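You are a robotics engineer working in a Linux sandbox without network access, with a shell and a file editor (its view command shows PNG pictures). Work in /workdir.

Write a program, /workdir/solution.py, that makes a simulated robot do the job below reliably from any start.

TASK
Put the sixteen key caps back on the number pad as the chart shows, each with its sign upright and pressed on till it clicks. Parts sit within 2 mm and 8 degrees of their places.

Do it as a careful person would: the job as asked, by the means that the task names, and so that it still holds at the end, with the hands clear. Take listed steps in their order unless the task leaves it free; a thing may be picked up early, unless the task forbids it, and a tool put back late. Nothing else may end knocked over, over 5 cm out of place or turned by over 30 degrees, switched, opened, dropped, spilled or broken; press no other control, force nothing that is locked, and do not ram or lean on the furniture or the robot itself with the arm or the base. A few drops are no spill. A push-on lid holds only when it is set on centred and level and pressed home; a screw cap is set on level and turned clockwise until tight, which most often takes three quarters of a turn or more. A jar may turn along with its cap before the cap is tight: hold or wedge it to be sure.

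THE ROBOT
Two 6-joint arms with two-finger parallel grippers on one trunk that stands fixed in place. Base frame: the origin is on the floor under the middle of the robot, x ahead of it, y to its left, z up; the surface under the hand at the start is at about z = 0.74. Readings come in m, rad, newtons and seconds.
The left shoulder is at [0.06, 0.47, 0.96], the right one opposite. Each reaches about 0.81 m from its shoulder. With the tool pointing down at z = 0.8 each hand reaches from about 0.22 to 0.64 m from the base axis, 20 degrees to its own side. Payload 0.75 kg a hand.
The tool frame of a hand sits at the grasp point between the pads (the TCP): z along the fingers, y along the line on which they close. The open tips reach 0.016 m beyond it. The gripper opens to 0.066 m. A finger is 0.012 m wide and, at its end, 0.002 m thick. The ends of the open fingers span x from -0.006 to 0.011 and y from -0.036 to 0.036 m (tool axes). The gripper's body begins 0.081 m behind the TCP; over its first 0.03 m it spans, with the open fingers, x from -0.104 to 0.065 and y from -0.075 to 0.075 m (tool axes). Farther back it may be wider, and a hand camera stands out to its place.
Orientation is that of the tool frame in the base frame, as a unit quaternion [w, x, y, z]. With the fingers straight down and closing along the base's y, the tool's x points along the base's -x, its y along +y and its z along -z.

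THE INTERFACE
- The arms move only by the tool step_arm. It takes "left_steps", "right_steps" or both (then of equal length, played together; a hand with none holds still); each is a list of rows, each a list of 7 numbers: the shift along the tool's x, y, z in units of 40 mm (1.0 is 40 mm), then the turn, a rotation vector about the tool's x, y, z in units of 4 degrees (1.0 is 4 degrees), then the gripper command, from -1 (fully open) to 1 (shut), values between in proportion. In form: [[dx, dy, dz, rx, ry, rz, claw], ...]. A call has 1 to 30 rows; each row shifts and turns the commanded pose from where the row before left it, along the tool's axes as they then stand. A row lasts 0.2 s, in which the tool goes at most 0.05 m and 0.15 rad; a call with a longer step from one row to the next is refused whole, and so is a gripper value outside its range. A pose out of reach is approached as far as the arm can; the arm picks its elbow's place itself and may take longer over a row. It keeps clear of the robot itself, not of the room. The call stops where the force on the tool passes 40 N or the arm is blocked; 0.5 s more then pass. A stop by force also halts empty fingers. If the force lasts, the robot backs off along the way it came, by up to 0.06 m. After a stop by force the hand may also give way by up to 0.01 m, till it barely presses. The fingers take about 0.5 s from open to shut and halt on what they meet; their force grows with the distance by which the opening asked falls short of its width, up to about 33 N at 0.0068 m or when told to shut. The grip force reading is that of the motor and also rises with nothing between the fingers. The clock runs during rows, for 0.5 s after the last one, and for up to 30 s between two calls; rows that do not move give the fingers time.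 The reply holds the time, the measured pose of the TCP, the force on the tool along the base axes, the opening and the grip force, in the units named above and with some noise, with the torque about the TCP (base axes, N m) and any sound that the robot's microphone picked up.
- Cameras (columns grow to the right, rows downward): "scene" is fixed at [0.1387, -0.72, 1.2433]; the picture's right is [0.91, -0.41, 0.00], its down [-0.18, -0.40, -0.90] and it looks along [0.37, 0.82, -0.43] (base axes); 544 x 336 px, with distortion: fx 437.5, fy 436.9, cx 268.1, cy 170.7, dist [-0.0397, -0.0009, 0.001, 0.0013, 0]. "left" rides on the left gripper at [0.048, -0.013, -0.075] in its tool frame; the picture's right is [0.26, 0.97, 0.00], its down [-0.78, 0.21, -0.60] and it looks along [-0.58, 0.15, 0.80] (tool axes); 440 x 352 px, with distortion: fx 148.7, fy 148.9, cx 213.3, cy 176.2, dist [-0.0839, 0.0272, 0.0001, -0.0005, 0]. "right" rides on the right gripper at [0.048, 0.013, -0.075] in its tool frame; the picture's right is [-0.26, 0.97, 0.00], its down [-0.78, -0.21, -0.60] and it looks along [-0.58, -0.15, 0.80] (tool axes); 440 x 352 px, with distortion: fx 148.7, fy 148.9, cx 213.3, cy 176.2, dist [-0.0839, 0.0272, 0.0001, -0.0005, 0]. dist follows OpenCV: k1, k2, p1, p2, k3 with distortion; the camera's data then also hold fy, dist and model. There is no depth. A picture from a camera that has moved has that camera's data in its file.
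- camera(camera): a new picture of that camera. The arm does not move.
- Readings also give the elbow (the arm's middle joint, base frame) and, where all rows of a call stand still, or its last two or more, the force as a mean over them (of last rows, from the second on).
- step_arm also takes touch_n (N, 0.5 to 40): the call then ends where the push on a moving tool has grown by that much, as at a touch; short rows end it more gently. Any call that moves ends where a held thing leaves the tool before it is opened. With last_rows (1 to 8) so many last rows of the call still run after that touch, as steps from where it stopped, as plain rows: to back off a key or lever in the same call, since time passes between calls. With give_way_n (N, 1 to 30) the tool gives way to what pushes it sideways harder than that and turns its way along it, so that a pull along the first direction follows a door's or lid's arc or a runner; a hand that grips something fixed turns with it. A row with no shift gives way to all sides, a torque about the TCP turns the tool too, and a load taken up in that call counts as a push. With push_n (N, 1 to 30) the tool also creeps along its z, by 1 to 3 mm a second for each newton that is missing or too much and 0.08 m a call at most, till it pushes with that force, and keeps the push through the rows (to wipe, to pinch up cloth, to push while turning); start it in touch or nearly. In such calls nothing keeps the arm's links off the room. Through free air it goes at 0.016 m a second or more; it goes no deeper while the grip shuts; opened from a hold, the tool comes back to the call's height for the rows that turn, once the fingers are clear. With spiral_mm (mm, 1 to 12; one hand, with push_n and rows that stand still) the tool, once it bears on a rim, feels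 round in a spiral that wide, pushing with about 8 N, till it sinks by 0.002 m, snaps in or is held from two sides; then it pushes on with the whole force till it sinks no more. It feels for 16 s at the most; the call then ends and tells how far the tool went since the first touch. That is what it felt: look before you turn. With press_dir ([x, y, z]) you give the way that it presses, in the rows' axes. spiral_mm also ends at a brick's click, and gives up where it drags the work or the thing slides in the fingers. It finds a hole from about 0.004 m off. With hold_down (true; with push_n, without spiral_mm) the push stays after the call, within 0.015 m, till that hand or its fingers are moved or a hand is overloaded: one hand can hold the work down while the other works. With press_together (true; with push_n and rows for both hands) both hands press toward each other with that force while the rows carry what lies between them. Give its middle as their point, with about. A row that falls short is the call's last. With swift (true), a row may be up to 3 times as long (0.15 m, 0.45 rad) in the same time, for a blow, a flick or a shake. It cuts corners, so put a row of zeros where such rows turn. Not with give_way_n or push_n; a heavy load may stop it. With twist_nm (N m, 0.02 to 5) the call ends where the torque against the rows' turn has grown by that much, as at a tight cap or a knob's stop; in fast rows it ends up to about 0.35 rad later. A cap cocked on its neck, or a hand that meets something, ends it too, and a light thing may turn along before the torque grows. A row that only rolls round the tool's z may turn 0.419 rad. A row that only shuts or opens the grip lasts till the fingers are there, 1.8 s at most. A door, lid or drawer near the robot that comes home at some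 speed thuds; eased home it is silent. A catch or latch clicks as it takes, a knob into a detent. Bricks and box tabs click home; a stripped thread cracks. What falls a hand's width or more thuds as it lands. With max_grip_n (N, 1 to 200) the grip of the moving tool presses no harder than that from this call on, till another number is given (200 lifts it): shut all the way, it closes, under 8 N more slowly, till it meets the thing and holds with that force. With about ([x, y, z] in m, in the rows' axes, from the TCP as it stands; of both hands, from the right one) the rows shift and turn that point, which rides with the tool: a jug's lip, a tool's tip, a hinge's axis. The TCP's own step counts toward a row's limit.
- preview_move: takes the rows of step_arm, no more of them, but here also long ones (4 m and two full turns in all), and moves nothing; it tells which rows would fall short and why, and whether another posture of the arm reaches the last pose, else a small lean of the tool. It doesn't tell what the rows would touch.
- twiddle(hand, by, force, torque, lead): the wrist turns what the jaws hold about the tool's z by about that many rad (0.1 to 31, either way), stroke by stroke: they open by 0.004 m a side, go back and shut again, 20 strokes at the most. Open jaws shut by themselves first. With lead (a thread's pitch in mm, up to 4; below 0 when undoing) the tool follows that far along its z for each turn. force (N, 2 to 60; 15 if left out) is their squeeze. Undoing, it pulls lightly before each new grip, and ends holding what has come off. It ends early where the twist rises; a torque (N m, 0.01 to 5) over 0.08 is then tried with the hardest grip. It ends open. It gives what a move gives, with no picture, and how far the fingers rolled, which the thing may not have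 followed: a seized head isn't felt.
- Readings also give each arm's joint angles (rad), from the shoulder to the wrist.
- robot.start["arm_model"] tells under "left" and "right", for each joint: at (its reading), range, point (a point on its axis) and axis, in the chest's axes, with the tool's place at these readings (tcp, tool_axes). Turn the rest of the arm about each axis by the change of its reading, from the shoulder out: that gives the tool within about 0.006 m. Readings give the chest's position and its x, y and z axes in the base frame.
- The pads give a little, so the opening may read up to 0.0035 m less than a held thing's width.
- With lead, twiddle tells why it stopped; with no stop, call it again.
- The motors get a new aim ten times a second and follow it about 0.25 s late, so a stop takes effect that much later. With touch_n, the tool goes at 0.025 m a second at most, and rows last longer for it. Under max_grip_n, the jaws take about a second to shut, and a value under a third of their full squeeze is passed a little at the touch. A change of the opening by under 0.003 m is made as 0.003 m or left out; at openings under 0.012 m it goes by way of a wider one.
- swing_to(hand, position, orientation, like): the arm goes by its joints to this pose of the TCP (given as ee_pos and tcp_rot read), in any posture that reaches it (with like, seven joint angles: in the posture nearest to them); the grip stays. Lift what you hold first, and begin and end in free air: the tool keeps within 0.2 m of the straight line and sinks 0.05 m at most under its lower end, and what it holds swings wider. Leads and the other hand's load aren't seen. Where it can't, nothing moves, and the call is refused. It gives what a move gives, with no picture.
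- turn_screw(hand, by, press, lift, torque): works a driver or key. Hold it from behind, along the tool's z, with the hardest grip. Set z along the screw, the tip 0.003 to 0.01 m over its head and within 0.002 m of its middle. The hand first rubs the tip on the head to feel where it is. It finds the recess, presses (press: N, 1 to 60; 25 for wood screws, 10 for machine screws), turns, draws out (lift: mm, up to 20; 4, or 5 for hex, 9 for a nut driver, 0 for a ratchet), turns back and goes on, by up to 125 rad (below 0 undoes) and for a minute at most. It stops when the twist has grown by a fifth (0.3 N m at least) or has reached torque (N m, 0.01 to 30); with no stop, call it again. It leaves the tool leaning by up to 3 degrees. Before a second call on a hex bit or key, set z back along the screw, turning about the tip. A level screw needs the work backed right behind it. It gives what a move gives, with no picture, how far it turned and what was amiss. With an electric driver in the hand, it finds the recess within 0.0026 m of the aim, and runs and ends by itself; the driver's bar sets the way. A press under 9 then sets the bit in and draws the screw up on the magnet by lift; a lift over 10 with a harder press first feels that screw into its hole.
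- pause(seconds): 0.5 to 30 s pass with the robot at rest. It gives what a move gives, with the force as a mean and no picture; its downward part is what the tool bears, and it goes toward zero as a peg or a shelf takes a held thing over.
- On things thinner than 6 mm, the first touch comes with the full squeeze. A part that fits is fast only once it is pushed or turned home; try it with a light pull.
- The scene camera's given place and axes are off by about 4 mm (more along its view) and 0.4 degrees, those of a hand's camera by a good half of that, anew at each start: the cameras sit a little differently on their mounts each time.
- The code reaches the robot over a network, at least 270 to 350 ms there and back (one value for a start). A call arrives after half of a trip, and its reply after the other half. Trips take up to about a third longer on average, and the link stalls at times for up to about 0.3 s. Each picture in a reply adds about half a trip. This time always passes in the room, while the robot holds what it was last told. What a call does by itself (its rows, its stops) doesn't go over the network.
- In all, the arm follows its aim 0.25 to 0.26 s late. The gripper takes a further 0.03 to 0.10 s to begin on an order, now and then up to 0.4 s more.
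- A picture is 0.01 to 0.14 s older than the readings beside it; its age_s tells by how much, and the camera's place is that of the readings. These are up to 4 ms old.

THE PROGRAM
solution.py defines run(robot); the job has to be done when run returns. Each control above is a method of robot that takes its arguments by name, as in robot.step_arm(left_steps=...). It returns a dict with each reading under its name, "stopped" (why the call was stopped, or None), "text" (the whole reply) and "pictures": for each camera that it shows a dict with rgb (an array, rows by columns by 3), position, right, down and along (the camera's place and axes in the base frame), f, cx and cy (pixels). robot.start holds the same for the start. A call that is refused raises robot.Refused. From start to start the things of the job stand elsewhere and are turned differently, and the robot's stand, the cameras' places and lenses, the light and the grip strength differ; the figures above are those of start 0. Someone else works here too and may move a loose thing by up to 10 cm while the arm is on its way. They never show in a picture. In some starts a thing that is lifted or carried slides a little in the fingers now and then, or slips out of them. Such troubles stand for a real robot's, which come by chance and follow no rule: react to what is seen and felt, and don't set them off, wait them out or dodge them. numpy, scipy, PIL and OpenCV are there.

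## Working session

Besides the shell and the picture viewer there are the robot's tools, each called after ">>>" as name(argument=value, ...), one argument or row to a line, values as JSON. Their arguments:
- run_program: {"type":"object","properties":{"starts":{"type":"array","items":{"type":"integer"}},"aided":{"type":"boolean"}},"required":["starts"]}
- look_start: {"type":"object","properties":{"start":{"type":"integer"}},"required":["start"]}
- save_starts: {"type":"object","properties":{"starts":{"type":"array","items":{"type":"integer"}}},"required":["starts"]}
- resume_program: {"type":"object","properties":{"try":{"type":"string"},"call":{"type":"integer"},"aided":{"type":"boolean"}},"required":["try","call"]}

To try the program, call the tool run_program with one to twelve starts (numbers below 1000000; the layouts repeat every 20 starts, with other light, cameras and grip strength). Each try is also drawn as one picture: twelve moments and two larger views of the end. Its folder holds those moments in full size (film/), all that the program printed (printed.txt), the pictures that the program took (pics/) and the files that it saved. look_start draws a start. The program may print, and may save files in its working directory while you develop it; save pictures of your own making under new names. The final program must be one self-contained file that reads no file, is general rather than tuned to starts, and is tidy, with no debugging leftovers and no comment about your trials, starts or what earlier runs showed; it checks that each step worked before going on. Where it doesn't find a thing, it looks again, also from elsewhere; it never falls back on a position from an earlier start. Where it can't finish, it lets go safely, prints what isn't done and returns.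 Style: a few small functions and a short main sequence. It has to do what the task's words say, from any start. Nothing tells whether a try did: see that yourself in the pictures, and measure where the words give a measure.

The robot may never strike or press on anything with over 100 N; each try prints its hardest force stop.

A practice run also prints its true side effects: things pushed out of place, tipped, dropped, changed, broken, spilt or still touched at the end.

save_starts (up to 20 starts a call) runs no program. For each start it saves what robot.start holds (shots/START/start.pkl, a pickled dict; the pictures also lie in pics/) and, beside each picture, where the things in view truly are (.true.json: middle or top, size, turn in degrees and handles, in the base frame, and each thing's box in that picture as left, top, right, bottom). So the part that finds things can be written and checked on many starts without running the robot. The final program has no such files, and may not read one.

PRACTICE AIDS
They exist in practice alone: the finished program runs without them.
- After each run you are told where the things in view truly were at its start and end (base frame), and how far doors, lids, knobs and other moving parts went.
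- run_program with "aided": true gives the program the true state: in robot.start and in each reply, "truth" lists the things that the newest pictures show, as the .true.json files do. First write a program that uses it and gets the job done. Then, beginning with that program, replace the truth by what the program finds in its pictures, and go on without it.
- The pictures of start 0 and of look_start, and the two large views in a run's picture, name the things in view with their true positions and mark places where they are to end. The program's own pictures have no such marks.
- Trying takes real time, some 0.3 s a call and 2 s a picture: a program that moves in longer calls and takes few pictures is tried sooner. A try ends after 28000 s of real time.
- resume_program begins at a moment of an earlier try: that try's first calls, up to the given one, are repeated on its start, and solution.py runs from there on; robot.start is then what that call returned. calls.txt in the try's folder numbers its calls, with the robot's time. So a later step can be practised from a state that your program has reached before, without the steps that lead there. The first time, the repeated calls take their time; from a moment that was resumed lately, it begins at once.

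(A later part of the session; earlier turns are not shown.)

>>> run_program(
  starts=[67,68,69,70,71,72,73,74,75,76,77,78],
)

```text
start 67: the program ran to its end; ended at 766 s after 443 calls; force stops 0; side effects: none; picture: runs/034_start67/film.png
truly, at the start (base frame, m): key cap middle [0.582, 0.093, 0.753], turned -94.0 degrees; key cap middle [0.52, -0.192, 0.753], turned -85.0 degrees; key cap middle [0.452, 0.038, 0.753], turned -77.0 degrees; key cap middle [0.455, 0.092, 0.753], turned -85.0 degrees; key cap middle [0.454, -0.247, 0.753], turned -81.0 degrees; key cap middle [0.522, 0.143, 0.753], turned -85.0 degrees; key cap middle [0.521, 0.042, 0.753], turned -93.0 degrees; key cap middle [0.587, -0.191, 0.753], turned -100.0 degrees; key cap middle [0.452, 0.145, 0.753], turned -79.0 degrees; key cap middle [0.517, -0.247, 0.753], turned -94.0 degrees; key cap middle [0.457, -0.194, 0.753], turned -86.0 degrees; key cap middle [0.523, -0.142, 0.753], turned -79.0 degrees; key cap middle [0.453, -0.141, 0.753], turned -80.0 degrees; key cap middle [0.518, 0.096, 0.753], turned -90.0 degrees; key cap middle [0.584, 0.043, 0.753], turned -91.0 degrees; key cap middle [0.586, -0.142, 0.753], turned -96.0 degrees
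truly, at the end (base frame, m): key cap middle [0.56, -0.038, 0.773], turned -90.0 degrees; key cap middle [0.56, -0.057, 0.773], turned -90.0 degrees; key cap middle [0.56, -0.076, 0.773], turned -89.0 degrees; key cap middle [0.531, -0.076, 0.773], turned -89.0 degrees; key cap middle [0.541, -0.019, 0.773], turned -90.0 degrees; key cap middle [0.541, -0.038, 0.773], turned -89.0 degrees; key cap middle [0.541, -0.057, 0.773], turned -90.0 degrees; key cap middle [0.522, -0.019, 0.773], turned -91.0 degrees; key cap middle [0.522, -0.038, 0.773], turned -90.0 degrees; key cap middle [0.522, -0.057, 0.773], turned -91.0 degrees; key cap middle [0.503, -0.019, 0.773], turned -88.0 degrees; key cap middle [0.503, -0.038, 0.773], turned -90.0 degrees; key cap middle [0.503, -0.057, 0.773], turned -89.0 degrees; key cap middle [0.484, -0.028, 0.773], turned -91.0 degrees; key cap middle [0.484, -0.057, 0.773], turned -89.0 degrees; key cap middle [0.493, -0.076, 0.773], turned -90.0 degrees
All sixteen caps have clicked on.

start 68: the program ran to its end; ended at 881 s after 489 calls; force stops 0; side effects: none; picture: runs/034_start68/film.png
truly, at the start (base frame, m): key cap middle [0.582, 0.093, 0.753], turned -94.0 degrees; key cap middle [0.52, -0.192, 0.753], turned -85.0 degrees; key cap middle [0.452, 0.038, 0.753], turned -77.0 degrees; key cap middle [0.455, 0.092, 0.753], turned -85.0 degrees; key cap middle [0.454, -0.246, 0.753], turned -81.0 degrees; key cap middle [0.522, 0.143, 0.753], turned -85.0 degrees; key cap middle [0.521, 0.042, 0.753], turned -93.0 degrees; key cap middle [0.587, -0.191, 0.753], turned -100.0 degrees; key cap middle [0.452, 0.145, 0.753], turned -79.0 degrees; key cap middle [0.517, -0.247, 0.753],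 turned -94.0 degrees; key cap middle [0.457, -0.194, 0.753], turned -86.0 degrees; key cap middle [0.523, -0.142, 0.753], turned -79.0 degrees; key cap middle [0.453, -0.141, 0.753], turned -80.0 degrees; key cap middle [0.517, 0.096, 0.753], turned -90.0 degrees; key cap middle [0.584, 0.043, 0.753], turned -91.0 degrees; key cap middle [0.586, -0.142, 0.753], turned -96.0 degrees
truly, at the end (base frame, m): key cap middle [0.559, -0.039, 0.773], turned -90.0 degrees; key cap middle [0.559, -0.058, 0.773], turned -89.0 degrees; key cap middle [0.559, -0.077, 0.773], turned -90.0 degrees; key cap middle [0.531, -0.077, 0.773], turned -90.0 degrees; key cap middle [0.54, -0.02, 0.773], turned -90.0 degrees; key cap middle [0.54, -0.039, 0.773], turned -90.0 degrees; key cap middle [0.54, -0.058, 0.773], turned -90.0 degrees; key cap middle [0.521, -0.02, 0.773], turned -91.0 degrees; key cap middle [0.521, -0.039, 0.773], turned -89.0 degrees; key cap middle [0.521, -0.058, 0.773], turned -91.0 degrees; key cap middle [0.502, -0.02, 0.773], turned -90.0 degrees; key cap middle [0.502, -0.039, 0.773], turned -87.0 degrees; key cap middle [0.502, -0.058, 0.773], turned -89.0 degrees; key cap middle [0.483, -0.029, 0.773], turned -90.0 degrees; key cap middle [0.483, -0.058, 0.773], turned -90.0 degrees; key cap middle [0.493, -0.077, 0.773], turned -89.0 degrees
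Key 1: the cap does not click onto its stem
Key Enter: the cap does not click onto its stem
All sixteen caps have clicked on.

start 69: the program ran to its end; ended at 756 s after 425 calls; force stops 0; side effects: none; picture: runs/034_start69/film.png
truly, at the start (base frame, m): key cap middle [0.582, 0.093, 0.753], turned -94.0 degrees; key cap middle [0.52, -0.192, 0.753], turned -85.0 degrees; key cap middle [0.452, 0.038, 0.753], turned -77.0 degrees; key cap middle [0.455, 0.092, 0.753], turned -85.0 degrees; key cap middle [0.454, -0.247, 0.753], turned -81.0 degrees; key cap middle [0.522, 0.143, 0.753], turned -85.0 degrees; key cap middle [0.521, 0.042, 0.753], turned -93.0 degrees; key cap middle [0.587, -0.191, 0.753], turned -100.0 degrees; key cap middle [0.452, 0.145, 0.753], turned -79.0 degrees; key cap middle [0.517, -0.247, 0.753], turned -94.0 degrees; key cap middle [0.457, -0.194, 0.753], turned -86.0 degrees; key cap middle [0.523, -0.142, 0.753], turned -79.0 degrees; key cap middle [0.453, -0.141, 0.753], turned -80.0 degrees; key cap middle [0.518, 0.096, 0.753], turned -90.0 degrees; key cap middle [0.584, 0.043, 0.753], turned -91.0 degrees; key cap middle [0.586, -0.142, 0.753], turned -96.0 degrees
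truly, at the end (base frame, m): key cap middle [0.559, -0.037, 0.773], turned -90.0 degrees; key cap middle [0.559, -0.057, 0.773], turned -91.0 degrees; key cap middle [0.56, -0.076, 0.773], turned -91.0 degrees; key cap middle [0.531, -0.076, 0.773], turned -90.0 degrees; key cap middle [0.54, -0.018, 0.773], turned -89.0 degrees; key cap middle [0.54, -0.038, 0.773], turned -90.0 degrees; key cap middle [0.54, -0.057, 0.773], turned -90.0 degrees; key cap middle [0.521, -0.018, 0.773], turned -89.0 degrees; key cap middle [0.521, -0.038, 0.773], turned -87.0 degrees; key cap middle [0.521, -0.057, 0.773], turned -88.0 degrees; key cap middle [0.502, -0.019, 0.773], turned -91.0 degrees; key cap middle [0.502, -0.038, 0.773], turned -89.0 degrees; key cap middle [0.502, -0.057, 0.773], turned -87.0 degrees; key cap middle [0.483, -0.028, 0.773], turned -90.0 degrees; key cap middle [0.483, -0.057, 0.773], turned -89.0 degrees; key cap middle [0.493, -0.076, 0.773], turned -90.0 degrees
All sixteen caps have clicked on.

start 70: the program ran to its end; ended at 856 s after 457 calls; force stops 0; side effects: none; picture: runs/034_start70/film.png
truly, at the start (base frame, m): key cap middle [0.582, 0.093, 0.753], turned -94.0 degrees; key cap middle [0.52, -0.192, 0.753], turned -85.0 degrees; key cap middle [0.452, 0.038, 0.753], turned -77.0 degrees; key cap middle [0.455, 0.092, 0.753], turned -85.0 degrees; key cap middle [0.454, -0.246, 0.753], turned -81.0 degrees; key cap middle [0.522, 0.143, 0.753], turned -85.0 degrees; key cap middle [0.521, 0.042, 0.753], turned -93.0 degrees; key cap middle [0.587, -0.191, 0.753], turned -100.0 degrees; key cap middle [0.452, 0.145, 0.753], turned -79.0 degrees; key cap middle [0.517, -0.247, 0.753], turned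 -94.0 degrees; key cap middle [0.457, -0.194, 0.753], turned -86.0 degrees; key cap middle [0.523, -0.142, 0.753], turned -79.0 degrees; key cap middle [0.453, -0.141, 0.753], turned -80.0 degrees; key cap middle [0.517, 0.096, 0.753], turned -90.0 degrees; key cap middle [0.584, 0.043, 0.753], turned -91.0 degrees; key cap middle [0.586, -0.142, 0.753], turned -96.0 degrees
truly, at the end (base frame, m): key cap middle [0.56, -0.038, 0.773], turned -90.0 degrees; key cap middle [0.56, -0.057, 0.773], turned -89.0 degrees; key cap middle [0.56, -0.076, 0.773], turned -90.0 degrees; key cap middle [0.531, -0.076, 0.773], turned -89.0 degrees; key cap middle [0.541, -0.019, 0.773], turned -89.0 degrees; key cap middle [0.541, -0.038, 0.773], turned -91.0 degrees; key cap middle [0.541, -0.057, 0.773], turned -90.0 degrees; key cap middle [0.521, -0.019, 0.773], turned -90.0 degrees; key cap middle [0.522, -0.038, 0.773], turned -90.0 degrees; key cap middle [0.522, -0.057, 0.773], turned -90.0 degrees; key cap middle [0.502, -0.019, 0.773], turned -89.0 degrees; key cap middle [0.502, -0.038, 0.773], turned -90.0 degrees; key cap middle [0.502, -0.057, 0.773], turned -89.0 degrees; key cap middle [0.483, -0.028, 0.773], turned -90.0 degrees; key cap middle [0.483, -0.057, 0.773], turned -90.0 degrees; key cap middle [0.493, -0.076, 0.773], turned -90.0 degrees
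All sixteen caps have clicked on.

start 71: the program ran to its end; ended at 791 s after 415 calls; force stops 0; side effects: none; picture: runs/034_start71/film.png
truly, at the start (base frame, m): key cap middle [0.582, 0.093, 0.753], turned -94.0 degrees; key cap middle [0.52, -0.192, 0.753], turned -85.0 degrees; key cap middle [0.452, 0.038, 0.753], turned -77.0 degrees; key cap middle [0.455, 0.092, 0.753], turned -85.0 degrees; key cap middle [0.454, -0.247, 0.753], turned -81.0 degrees; key cap middle [0.522, 0.143, 0.753], turned -85.0 degrees; key cap middle [0.521, 0.042, 0.753], turned -93.0 degrees; key cap middle [0.587, -0.191, 0.753], turned -100.0 degrees; key cap middle [0.452, 0.145, 0.753], turned -79.0 degrees; key cap middle [0.517, -0.247, 0.753], turned -94.0 degrees; key cap middle [0.457, -0.194, 0.753], turned -86.0 degrees; key cap middle [0.523, -0.142, 0.753], turned -79.0 degrees; key cap middle [0.453, -0.141, 0.753], turned -80.0 degrees; key cap middle [0.518, 0.096, 0.753], turned -90.0 degrees; key cap middle [0.584, 0.043, 0.753], turned -91.0 degrees; key cap middle [0.586, -0.142, 0.753], turned -96.0 degrees
truly, at the end (base frame, m): key cap middle [0.559, -0.039, 0.773], turned -90.0 degrees; key cap middle [0.56, -0.058, 0.773], turned -89.0 degrees; key cap middle [0.56, -0.077, 0.773], turned -89.0 degrees; key cap middle [0.531, -0.077, 0.773], turned -90.0 degrees; key cap middle [0.54, -0.02, 0.773], turned -90.0 degrees; key cap middle [0.54, -0.039, 0.773], turned -89.0 degrees; key cap middle [0.541, -0.058, 0.773], turned -88.0 degrees; key cap middle [0.521, -0.02, 0.773], turned -87.0 degrees; key cap middle [0.521, -0.039, 0.773], turned -90.0 degrees; key cap middle [0.521, -0.058, 0.773], turned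 -89.0 degrees; key cap middle [0.502, -0.02, 0.773], turned -89.0 degrees; key cap middle [0.502, -0.039, 0.773], turned -89.0 degrees; key cap middle [0.502, -0.058, 0.773], turned -89.0 degrees; key cap middle [0.483, -0.029, 0.773], turned -90.0 degrees; key cap middle [0.483, -0.058, 0.773], turned -92.0 degrees; key cap middle [0.493, -0.077, 0.773], turned -88.0 degrees
Key /: the cap does not click onto its stem
All sixteen caps have clicked on.

start 72: the program ran to its end; ended at 735 s after 406 calls; force stops 0; side effects: none; picture: runs/034_start72/film.png
truly, at the start (base frame, m): key cap middle [0.582, 0.093, 0.753], turned -94.0 degrees; key cap middle [0.52, -0.192, 0.753], turned -85.0 degrees; key cap middle [0.452, 0.038, 0.753], turned -77.0 degrees; key cap middle [0.455, 0.092, 0.753], turned -85.0 degrees; key cap middle [0.454, -0.247, 0.753], turned -81.0 degrees; key cap middle [0.522, 0.143, 0.753], turned -85.0 degrees; key cap middle [0.521, 0.042, 0.753], turned -93.0 degrees; key cap middle [0.587, -0.191, 0.753], turned -100.0 degrees; key cap middle [0.452, 0.145, 0.753], turned -79.0 degrees; key cap middle [0.517, -0.247, 0.753], turned -94.0 degrees; key cap middle [0.457, -0.194, 0.753], turned -86.0 degrees; key cap middle [0.523, -0.142, 0.753], turned -79.0 degrees; key cap middle [0.453, -0.141, 0.753], turned -80.0 degrees; key cap middle [0.518, 0.096, 0.753], turned -90.0 degrees; key cap middle [0.584, 0.043, 0.753], turned -91.0 degrees; key cap middle [0.586, -0.142, 0.753], turned -96.0 degrees
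truly, at the end (base frame, m): key cap middle [0.558, -0.04, 0.773], turned -90.0 degrees; key cap middle [0.558, -0.059, 0.773], turned -90.0 degrees; key cap middle [0.558, -0.078, 0.773], turned -91.0 degrees; key cap middle [0.53, -0.078, 0.773], turned -90.0 degrees; key cap middle [0.539, -0.021, 0.773], turned -90.0 degrees; key cap middle [0.539, -0.04, 0.773], turned -91.0 degrees; key cap middle [0.539, -0.059, 0.773], turned -91.0 degrees; key cap middle [0.52, -0.021, 0.773], turned -90.0 degrees; key cap middle [0.52, -0.04, 0.773], turned -88.0 degrees; key cap middle [0.52, -0.059, 0.773], turned -90.0 degrees; key cap middle [0.501, -0.021, 0.773], turned -89.0 degrees; key cap middle [0.501, -0.04, 0.773], turned -90.0 degrees; key cap middle [0.501, -0.059, 0.773], turned -90.0 degrees; key cap middle [0.482, -0.03, 0.773], turned -90.0 degrees; key cap middle [0.482, -0.059, 0.773], turned -90.0 degrees; key cap middle [0.492, -0.078, 0.773], turned -90.0 degrees
All sixteen caps have clicked on.

start 73: the program ran to its end; ended at 739 s after 411 calls; force stops 0; side effects: none; picture: runs/034_start73/film.png
truly, at the start (base frame, m): key cap middle [0.582, 0.093, 0.753], turned -94.0 degrees; key cap middle [0.52, -0.192, 0.753], turned -85.0 degrees; key cap middle [0.452, 0.038, 0.753], turned -77.0 degrees; key cap middle [0.455, 0.092, 0.753], turned -85.0 degrees; key cap middle [0.454, -0.247, 0.753], turned -81.0 degrees; key cap middle [0.522, 0.143, 0.753], turned -85.0 degrees; key cap middle [0.521, 0.042, 0.753], turned -93.0 degrees; key cap middle [0.587, -0.191, 0.753], turned -100.0 degrees; key cap middle [0.452, 0.145, 0.753], turned -79.0 degrees; key cap middle [0.517, -0.247, 0.753], turned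 -94.0 degrees; key cap middle [0.457, -0.194, 0.753], turned -86.0 degrees; key cap middle [0.523, -0.142, 0.753], turned -79.0 degrees; key cap middle [0.453, -0.141, 0.753], turned -80.0 degrees; key cap middle [0.518, 0.096, 0.753], turned -90.0 degrees; key cap middle [0.584, 0.043, 0.753], turned -91.0 degrees; key cap middle [0.586, -0.142, 0.753], turned -96.0 degrees
truly, at the end (base frame, m): key cap middle [0.56, -0.039, 0.773], turned -90.0 degrees; key cap middle [0.56, -0.058, 0.773], turned -89.0 degrees; key cap middle [0.56, -0.077, 0.773], turned -90.0 degrees; key cap middle [0.531, -0.077, 0.773], turned -90.0 degrees; key cap middle [0.54, -0.02, 0.773], turned -90.0 degrees; key cap middle [0.54, -0.039, 0.773], turned -90.0 degrees; key cap middle [0.541, -0.058, 0.773], turned -89.0 degrees; key cap middle [0.521, -0.02, 0.773], turned -90.0 degrees; key cap middle [0.521, -0.039, 0.773], turned -90.0 degrees; key cap middle [0.521, -0.058, 0.773], turned -90.0 degrees; key cap middle [0.502, -0.02, 0.773], turned -90.0 degrees; key cap middle [0.502, -0.039, 0.773], turned -89.0 degrees; key cap middle [0.502, -0.058, 0.773], turned -90.0 degrees; key cap middle [0.483, -0.029, 0.773], turned -90.0 degrees; key cap middle [0.483, -0.058, 0.773], turned -90.0 degrees; key cap middle [0.493, -0.077, 0.773], turned -89.0 degrees
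All sixteen caps have clicked on.

start 74: the program ran to its end; ended at 807 s after 462 calls; force stops 0; side effects: none; picture: runs/034_start74/film.png
truly, at the start (base frame, m): key cap middle [0.582, 0.093, 0.753], turned -94.0 degrees; key cap middle [0.52, -0.192, 0.753], turned -85.0 degrees; key cap middle [0.452, 0.038, 0.753], turned -77.0 degrees; key cap middle [0.455, 0.092, 0.753], turned -85.0 degrees; key cap middle [0.454, -0.247, 0.753], turned -81.0 degrees; key cap middle [0.522, 0.143, 0.753], turned -85.0 degrees; key cap middle [0.521, 0.042, 0.753], turned -93.0 degrees; key cap middle [0.587, -0.191, 0.753], turned -100.0 degrees; key cap middle [0.452, 0.145, 0.753], turned -79.0 degrees; key cap middle [0.517, -0.247, 0.753], turned -94.0 degrees; key cap middle [0.457, -0.194, 0.753], turned -86.0 degrees; key cap middle [0.523, -0.142, 0.753], turned -79.0 degrees; key cap middle [0.453, -0.141, 0.753], turned -80.0 degrees; key cap middle [0.518, 0.096, 0.753], turned -90.0 degrees; key cap middle [0.584, 0.043, 0.753], turned -91.0 degrees; key cap middle [0.586, -0.142, 0.753], turned -96.0 degrees
truly, at the end (base frame, m): key cap middle [0.558, -0.04, 0.773], turned -88.0 degrees; key cap middle [0.558, -0.059, 0.773], turned -90.0 degrees; key cap middle [0.558, -0.078, 0.773], turned -90.0 degrees; key cap middle [0.529, -0.078, 0.773], turned -90.0 degrees; key cap middle [0.539, -0.021, 0.773], turned -90.0 degrees; key cap middle [0.539, -0.04, 0.773], turned -90.0 degrees; key cap middle [0.539, -0.059, 0.773], turned -90.0 degrees; key cap middle [0.52, -0.021, 0.773], turned -90.0 degrees; key cap middle [0.52, -0.04, 0.773], turned -90.0 degrees; key cap middle [0.52, -0.059, 0.773], turned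 -90.0 degrees; key cap middle [0.501, -0.021, 0.773], turned -90.0 degrees; key cap middle [0.501, -0.04, 0.773], turned -90.0 degrees; key cap middle [0.501, -0.059, 0.773], turned -90.0 degrees; key cap middle [0.482, -0.031, 0.773], turned -90.0 degrees; key cap middle [0.482, -0.059, 0.773], turned -90.0 degrees; key cap middle [0.491, -0.078, 0.773], turned -90.0 degrees
Key /: the cap does not click onto its stem
Key 4: stopped in row 1 (right hand): the held thing left the tool; the commanded pose is now the measured one
All sixteen caps have clicked on.

start 75: the program ran to its end; ended at 756 s after 408 calls; force stops 0; side effects: none; picture: runs/034_start75/film.png
truly, at the start (base frame, m): key cap middle [0.582, 0.093, 0.753], turned -94.0 degrees; key cap middle [0.52, -0.192, 0.753], turned -85.0 degrees; key cap middle [0.452, 0.038, 0.753], turned -77.0 degrees; key cap middle [0.455, 0.092, 0.753], turned -85.0 degrees; key cap middle [0.454, -0.247, 0.753], turned -81.0 degrees; key cap middle [0.522, 0.143, 0.753], turned -85.0 degrees; key cap middle [0.521, 0.042, 0.753], turned -93.0 degrees; key cap middle [0.587, -0.191, 0.753], turned -100.0 degrees; key cap middle [0.452, 0.145, 0.753], turned -79.0 degrees; key cap middle [0.517, -0.247, 0.753], turned -94.0 degrees; key cap middle [0.457, -0.194, 0.753], turned -86.0 degrees; key cap middle [0.523, -0.142, 0.753], turned -79.0 degrees; key cap middle [0.453, -0.141, 0.753], turned -80.0 degrees; key cap middle [0.518, 0.096, 0.753], turned -90.0 degrees; key cap middle [0.584, 0.043, 0.753], turned -91.0 degrees; key cap middle [0.586, -0.142, 0.753], turned -96.0 degrees
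truly, at the end (base frame, m): key cap middle [0.56, -0.037, 0.773], turned -89.0 degrees; key cap middle [0.56, -0.056, 0.773], turned -89.0 degrees; key cap middle [0.56, -0.075, 0.773], turned -88.0 degrees; key cap middle [0.532, -0.075, 0.773], turned -90.0 degrees; key cap middle [0.541, -0.018, 0.773], turned -87.0 degrees; key cap middle [0.541, -0.037, 0.773], turned -88.0 degrees; key cap middle [0.541, -0.056, 0.773], turned -89.0 degrees; key cap middle [0.522, -0.018, 0.773], turned -91.0 degrees; key cap middle [0.522, -0.037, 0.773], turned -90.0 degrees; key cap middle [0.522, -0.056, 0.773], turned -91.0 degrees; key cap middle [0.503, -0.018, 0.773], turned -89.0 degrees; key cap middle [0.503, -0.037, 0.773], turned -90.0 degrees; key cap middle [0.503, -0.056, 0.773], turned -89.0 degrees; key cap middle [0.484, -0.028, 0.773], turned -89.0 degrees; key cap middle [0.484, -0.056, 0.773], turned -90.0 degrees; key cap middle [0.494, -0.075, 0.773], turned -89.0 degrees
All sixteen caps have clicked on.

start 76: the program ran to its end; ended at 748 s after 421 calls; force stops 0; side effects: none; picture: runs/034_start76/film.png
truly, at the start (base frame, m): key cap middle [0.582, 0.093, 0.753], turned -94.0 degrees; key cap middle [0.52, -0.192, 0.753], turned -85.0 degrees; key cap middle [0.452, 0.038, 0.753], turned -77.0 degrees; key cap middle [0.455, 0.092, 0.753], turned -85.0 degrees; key cap middle [0.454, -0.247, 0.753], turned -81.0 degrees; key cap middle [0.522, 0.143, 0.753], turned -85.0 degrees; key cap middle [0.521, 0.042, 0.753], turned -93.0 degrees; key cap middle [0.587, -0.191, 0.753], turned -100.0 degrees; key cap middle [0.452, 0.145, 0.753], turned -79.0 degrees; key cap middle [0.517, -0.247, 0.753],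 turned -94.0 degrees; key cap middle [0.457, -0.194, 0.753], turned -86.0 degrees; key cap middle [0.523, -0.142, 0.753], turned -79.0 degrees; key cap middle [0.453, -0.141, 0.753], turned -80.0 degrees; key cap middle [0.518, 0.096, 0.753], turned -90.0 degrees; key cap middle [0.584, 0.043, 0.753], turned -91.0 degrees; key cap middle [0.586, -0.142, 0.753], turned -96.0 degrees
truly, at the end (base frame, m): key cap middle [0.559, -0.039, 0.773], turned -90.0 degrees; key cap middle [0.559, -0.058, 0.773], turned -89.0 degrees; key cap middle [0.559, -0.077, 0.773], turned -90.0 degrees; key cap middle [0.53, -0.077, 0.773], turned -90.0 degrees; key cap middle [0.54, -0.02, 0.773], turned -90.0 degrees; key cap middle [0.54, -0.039, 0.773], turned -91.0 degrees; key cap middle [0.54, -0.058, 0.773], turned -89.0 degrees; key cap middle [0.521, -0.02, 0.773], turned -90.0 degrees; key cap middle [0.521, -0.039, 0.773], turned -90.0 degrees; key cap middle [0.521, -0.058, 0.773], turned -90.0 degrees; key cap middle [0.502, -0.02, 0.773], turned -89.0 degrees; key cap middle [0.502, -0.039, 0.773], turned -90.0 degrees; key cap middle [0.502, -0.058, 0.773], turned -89.0 degrees; key cap middle [0.483, -0.029, 0.773], turned -90.0 degrees; key cap middle [0.483, -0.058, 0.773], turned -91.0 degrees; key cap middle [0.492, -0.077, 0.773], turned -90.0 degrees
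All sixteen caps have clicked on.

start 77: the program ran to its end; ended at 794 s after 417 calls; force stops 0; side effects: none; picture: runs/034_start77/film.png
truly, at the start (base frame, m): key cap middle [0.582, 0.093, 0.753], turned -94.0 degrees; key cap middle [0.52, -0.192, 0.753], turned -85.0 degrees; key cap middle [0.452, 0.038, 0.753], turned -77.0 degrees; key cap middle [0.455, 0.092, 0.753], turned -85.0 degrees; key cap middle [0.454, -0.246, 0.753], turned -81.0 degrees; key cap middle [0.522, 0.143, 0.753], turned -85.0 degrees; key cap middle [0.521, 0.042, 0.753], turned -93.0 degrees; key cap middle [0.587, -0.191, 0.753], turned -100.0 degrees; key cap middle [0.452, 0.145, 0.753], turned -79.0 degrees; key cap middle [0.517, -0.247, 0.753], turned -94.0 degrees; key cap middle [0.457, -0.194, 0.753], turned -86.0 degrees; key cap middle [0.523, -0.142, 0.753], turned -79.0 degrees; key cap middle [0.453, -0.141, 0.753], turned -80.0 degrees; key cap middle [0.517, 0.096, 0.753], turned -90.0 degrees; key cap middle [0.584, 0.043, 0.753], turned -91.0 degrees; key cap middle [0.586, -0.142, 0.753], turned -96.0 degrees
truly, at the end (base frame, m): key cap middle [0.559, -0.038, 0.773], turned -90.0 degrees; key cap middle [0.559, -0.057, 0.773], turned -89.0 degrees; key cap middle [0.56, -0.076, 0.773], turned -89.0 degrees; key cap middle [0.531, -0.077, 0.773], turned -89.0 degrees; key cap middle [0.54, -0.019, 0.773], turned -88.0 degrees; key cap middle [0.54, -0.038, 0.773], turned -89.0 degrees; key cap middle [0.54, -0.057, 0.773], turned -90.0 degrees; key cap middle [0.521, -0.02, 0.773], turned -89.0 degrees; key cap middle [0.521, -0.039, 0.773], turned -89.0 degrees; key cap middle [0.521, -0.058, 0.773], turned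 -89.0 degrees; key cap middle [0.502, -0.02, 0.773], turned -90.0 degrees; key cap middle [0.502, -0.039, 0.773], turned -90.0 degrees; key cap middle [0.502, -0.058, 0.773], turned -89.0 degrees; key cap middle [0.483, -0.029, 0.773], turned -89.0 degrees; key cap middle [0.483, -0.058, 0.773], turned -88.0 degrees; key cap middle [0.493, -0.077, 0.773], turned -89.0 degrees
All sixteen caps have clicked on.

start 78: the program ran to its end; ended at 775 s after 432 calls; force stops 0; side effects: none; picture: runs/034_start78/film.png
truly, at the start (base frame, m): key cap middle [0.582, 0.093, 0.753], turned -94.0 degrees; key cap middle [0.52, -0.192, 0.753], turned -85.0 degrees; key cap middle [0.452, 0.038, 0.753], turned -77.0 degrees; key cap middle [0.455, 0.092, 0.753], turned -85.0 degrees; key cap middle [0.454, -0.247, 0.753], turned -81.0 degrees; key cap middle [0.522, 0.143, 0.753], turned -85.0 degrees; key cap middle [0.521, 0.042, 0.753], turned -93.0 degrees; key cap middle [0.587, -0.191, 0.753], turned -100.0 degrees; key cap middle [0.452, 0.145, 0.753], turned -79.0 degrees; key cap middle [0.517, -0.247, 0.753], turned -94.0 degrees; key cap middle [0.457, -0.194, 0.753], turned -86.0 degrees; key cap middle [0.523, -0.142, 0.753], turned -79.0 degrees; key cap middle [0.453, -0.141, 0.753], turned -80.0 degrees; key cap middle [0.518, 0.096, 0.753], turned -90.0 degrees; key cap middle [0.584, 0.043, 0.753], turned -91.0 degrees; key cap middle [0.586, -0.142, 0.753], turned -96.0 degrees
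truly, at the end (base frame, m): key cap middle [0.559, -0.039, 0.773], turned -88.0 degrees; key cap middle [0.559, -0.058, 0.773], turned -90.0 degrees; key cap middle [0.559, -0.077, 0.773], turned -90.0 degrees; key cap middle [0.53, -0.078, 0.773], turned -90.0 degrees; key cap middle [0.54, -0.02, 0.773], turned -89.0 degrees; key cap middle [0.54, -0.039, 0.773], turned -90.0 degrees; key cap middle [0.54, -0.059, 0.773], turned -89.0 degrees; key cap middle [0.52, -0.02, 0.773], turned -90.0 degrees; key cap middle [0.521, -0.04, 0.773], turned -91.0 degrees; key cap middle [0.521, -0.059, 0.773], turned -91.0 degrees; key cap middle [0.501, -0.021, 0.773], turned -89.0 degrees; key cap middle [0.502, -0.04, 0.773], turned -90.0 degrees; key cap middle [0.502, -0.059, 0.773], turned -90.0 degrees; key cap middle [0.482, -0.03, 0.773], turned -90.0 degrees; key cap middle [0.483, -0.059, 0.773], turned -90.0 degrees; key cap middle [0.492, -0.078, 0.773], turned -90.0 degrees
All sixteen caps have clicked on.
```

```bash
cd /workdir; python - <<'E'
import cv2,glob,numpy as np
ims=[]
for s in range(67,79):
    p=sorted(glob.glob(f'runs/034_start{s}/pics/*_right.png'))[-1]
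    im=cv2.imread(p)[20:220,100:320]; im=cv2.resize(im,None,fx=2,fy=2,interpolation=cv2.INTER_CUBIC)
    cv2.putText(im,str(s),(5,25),0,0.9,(0,255,255),2); ims.append(im)
cv2.imwrite('my/a.png',np.vstack([np.hstack(ims[i:i+4]) for i in (0,4,8)]))
E
cmp solution.py final_solution.py && cmp solution.py runs/034_start67/solution.py && echo same; head -5 runs/034_start74/calls.txt | cut -c1-200; grep -c . runs/034_start74/calls.txt; grep -l -i "left the tool" runs/034_start*/calls.txt; for s in 68 71 74; do echo == $s; grep -n -i -E "spiral" runs/034_start$s/calls.txt | cut -c1-140 | head -22; done
```

```text
same
1 3.4 s swing_to
2 6.3 s swing_to
3 6.7 s camera
4 10.6 s step_arm
5 12.2 s swing_to
462
== 68
== 71
== 74
```

View /workdir/my/a.png

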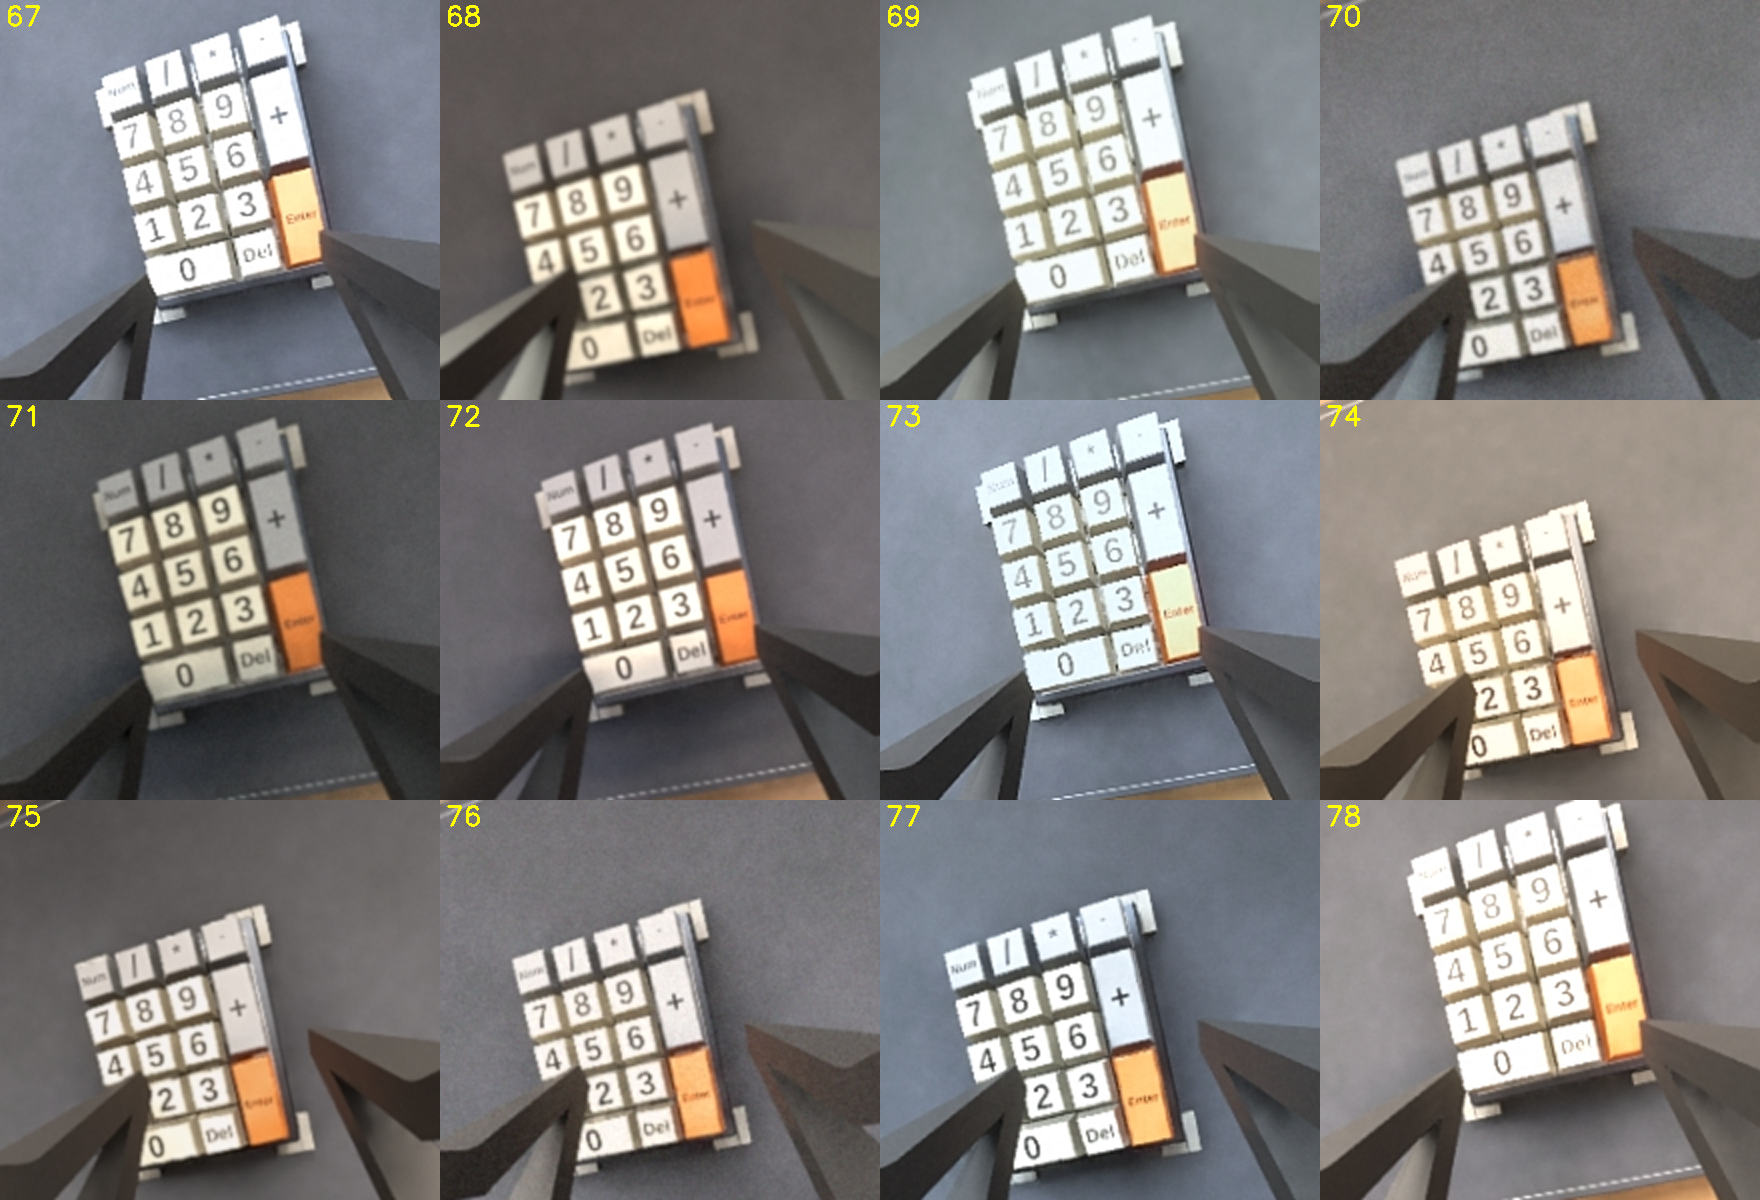

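```bash
cd /workdir; awk '{$1="";$2="";print}' runs/034_start*/calls.txt | sort | uniq -c | sort -rn | head; python - <<'E'
import cv2,glob,numpy as np,os
ps=sorted(p for p in glob.glob('runs/034_start74/pics/*.png') if 'scene' not in p)
print(len(ps),[os.path.basename(p)[:-4] for p in ps[36:72]])
ims=[]
for p in ps[40:64]:
    im=cv2.imread(p)[20:260,70:370].copy(); cv2.putText(im,os.path.basename(p)[:-4],(5,20),0,0.6,(0,255,255),2); ims.append(im)
cv2.imwrite('my/a.png',np.vstack([np.hstack(ims[i:i+6]) for i in (0,6,12,18)]))
E
```

```text
   3308   s step_arm
   1047   s camera
    831   s swing_to
94 ['193_left', '207_left', '211_right', '218_right', '221_right', '229_right', '231_right', '242_right', '247_right', '250_right', '258_right', '261_left', '271_left', '274_right', '281_right', '284_right', '292_right', '294_right', '301_right', '304_right', '312_right', '315_left', '325_left', '328_right', '342_right', '345_right', '352_right', '354_right', '362_right', '365_right', '372_right', '374_right', '382_right', '385_right', '392_right', '394_right']
```

View /workdir/my/a.png

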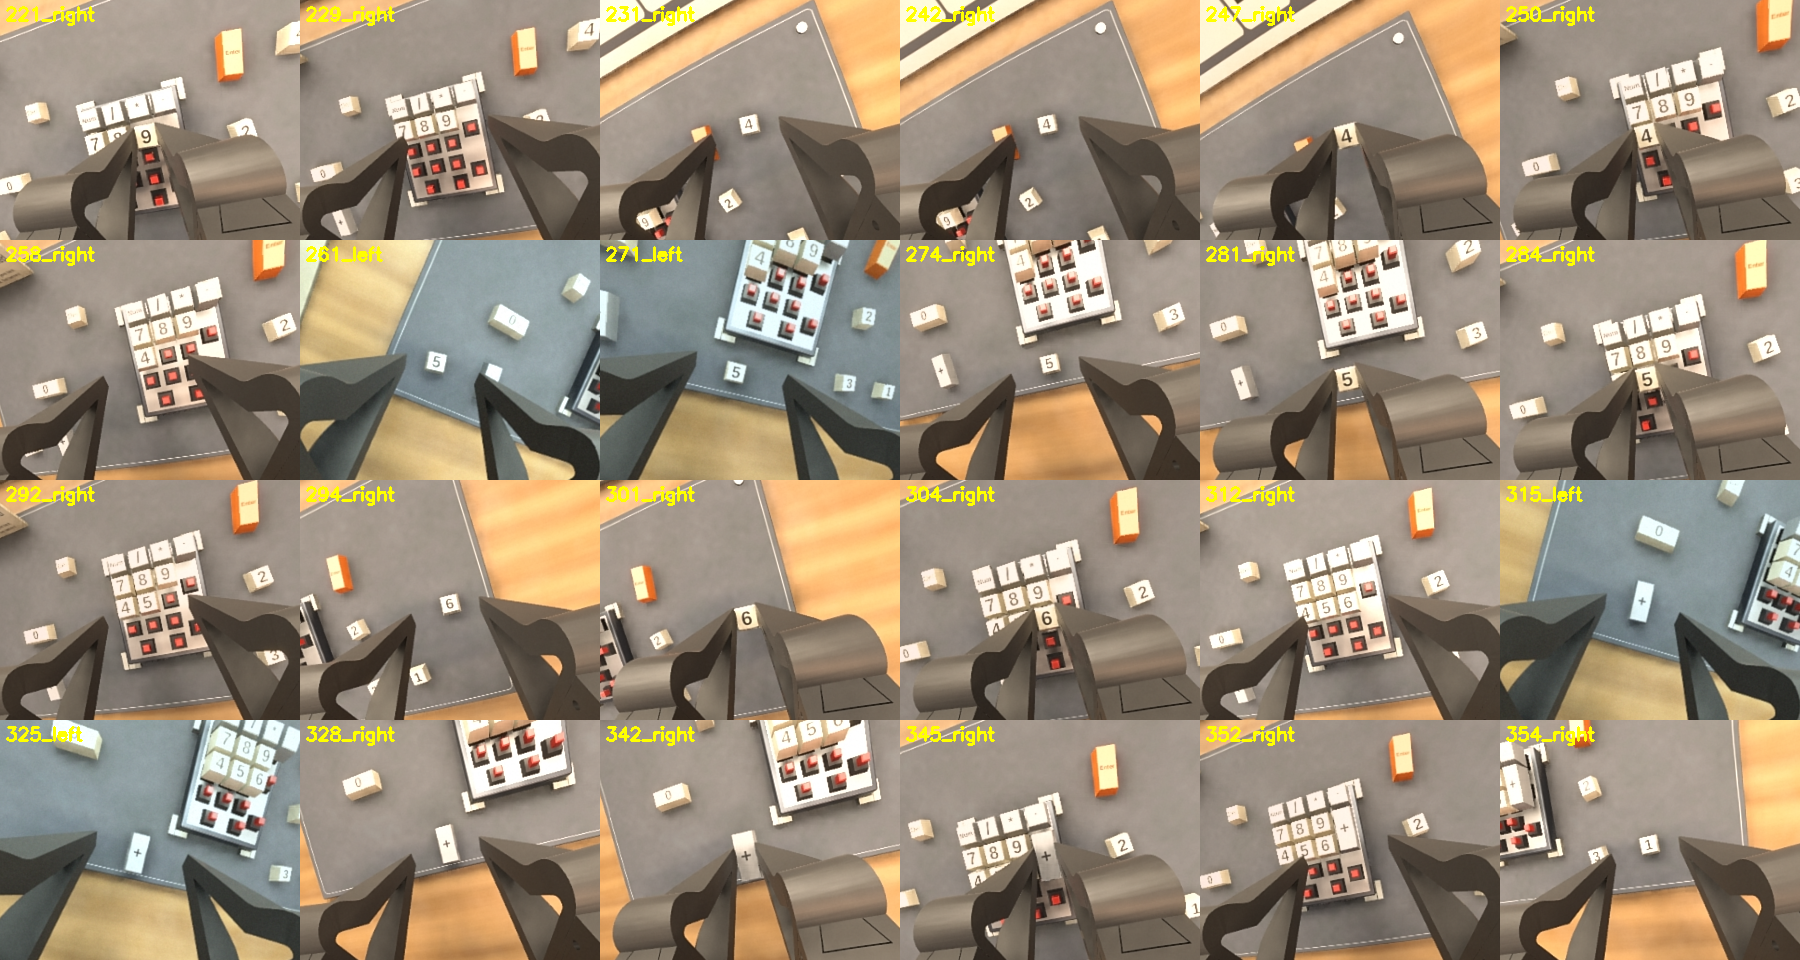

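```bash
cd /workdir && cmp solution.py final_solution.py && echo same && python -m py_compile solution.py && wc -l solution.py && ls -la --time-style=full-iso solution.py && ls -la --time-style=full-iso runs/034 | head -20; grep -nE "open\(|pickle|imwrite|truth|np\.load|np\.save|\.json" solution.py | head; find runs/034 -name 'solution.py' | head -2 | while read f; do cmp "$f" solution.py && echo "same as $f"; done
```

```text
same
1331 solution.py
-rw-r--r-- 1 agent agent 70138 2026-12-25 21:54:38.664579863 +0000 solution.pyls: cannot access 'runs/034': No such file or directory
find: ‘runs/034’: No such file or directory
```

```bash
cd /workdir && ls; ls -d runs/* 2>/dev/null | tail -15; ls -la --time-style=full-iso $(ls -d runs/034* 2>/dev/null | head -1) | head -20
```

```text
__pycache__
build.sh
final.py
final_solution.py
my
pics
runs
shots
solution.py
start0
runs/033_start64
runs/033_start65
runs/033_start66
runs/034_start67
runs/034_start68
runs/034_start69
runs/034_start70
runs/034_start71
runs/034_start72
runs/034_start73
runs/034_start74
runs/034_start75
runs/034_start76
runs/034_start77
runs/034_start78
total 1528
drwxr-xr-x   4 agent agent    4096 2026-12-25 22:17:58.458928702 +0000 .
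drwxr-xr-x 131 agent agent    4096 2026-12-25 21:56:34.474894118 +0000 ..
-rw-r--r--   1 agent agent    8966 1970-01-01 00:00:00.000000000 +0000 calls.txt
drwxr-xr-x   2 agent agent    4096 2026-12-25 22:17:58.334928699 +0000 film
-rw-r--r--   1 agent agent 1446235 1970-01-01 00:00:00.000000000 +0000 film.png
drwxr-xr-x   2 agent agent   12288 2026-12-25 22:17:16.381178508 +0000 pics
-rw-r--r--   1 agent agent      34 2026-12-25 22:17:20.150952154 +0000 printed.txt
-rw-r--r--   1 agent agent   70138 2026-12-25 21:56:34.494561962 +0000 solution.py
```

```bash
cd /workdir && for d in runs/034_*; do cmp -s $d/solution.py solution.py && s=same || s=DIFF; echo "$d $s: $(tr '\n' '|' < $d/printed.txt)"; done
```

```text
runs/034_start67 same: All sixteen caps have clicked on.|
runs/034_start68 same: Key 1: the cap does not click onto its stem|Key Enter: the cap does not click onto its stem|All sixteen caps have clicked on.|
runs/034_start69 same: All sixteen caps have clicked on.|
runs/034_start70 same: All sixteen caps have clicked on.|
runs/034_start71 same: Key /: the cap does not click onto its stem|All sixteen caps have clicked on.|
runs/034_start72 same: All sixteen caps have clicked on.|
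runs/034_start73 same: All sixteen caps have clicked on.|
runs/034_start74 same: Key /: the cap does not click onto its stem|Key 4: stopped in row 1 (right hand): the held thing left the tool; the commanded pose is now the measured one|All sixteen caps have clicked on.|
runs/034_start75 same: All sixteen caps have clicked on.|
runs/034_start76 same: All sixteen caps have clicked on.|
runs/034_start77 same: All sixteen caps have clicked on.|
runs/034_start78 same: All sixteen caps have clicked on.|
```

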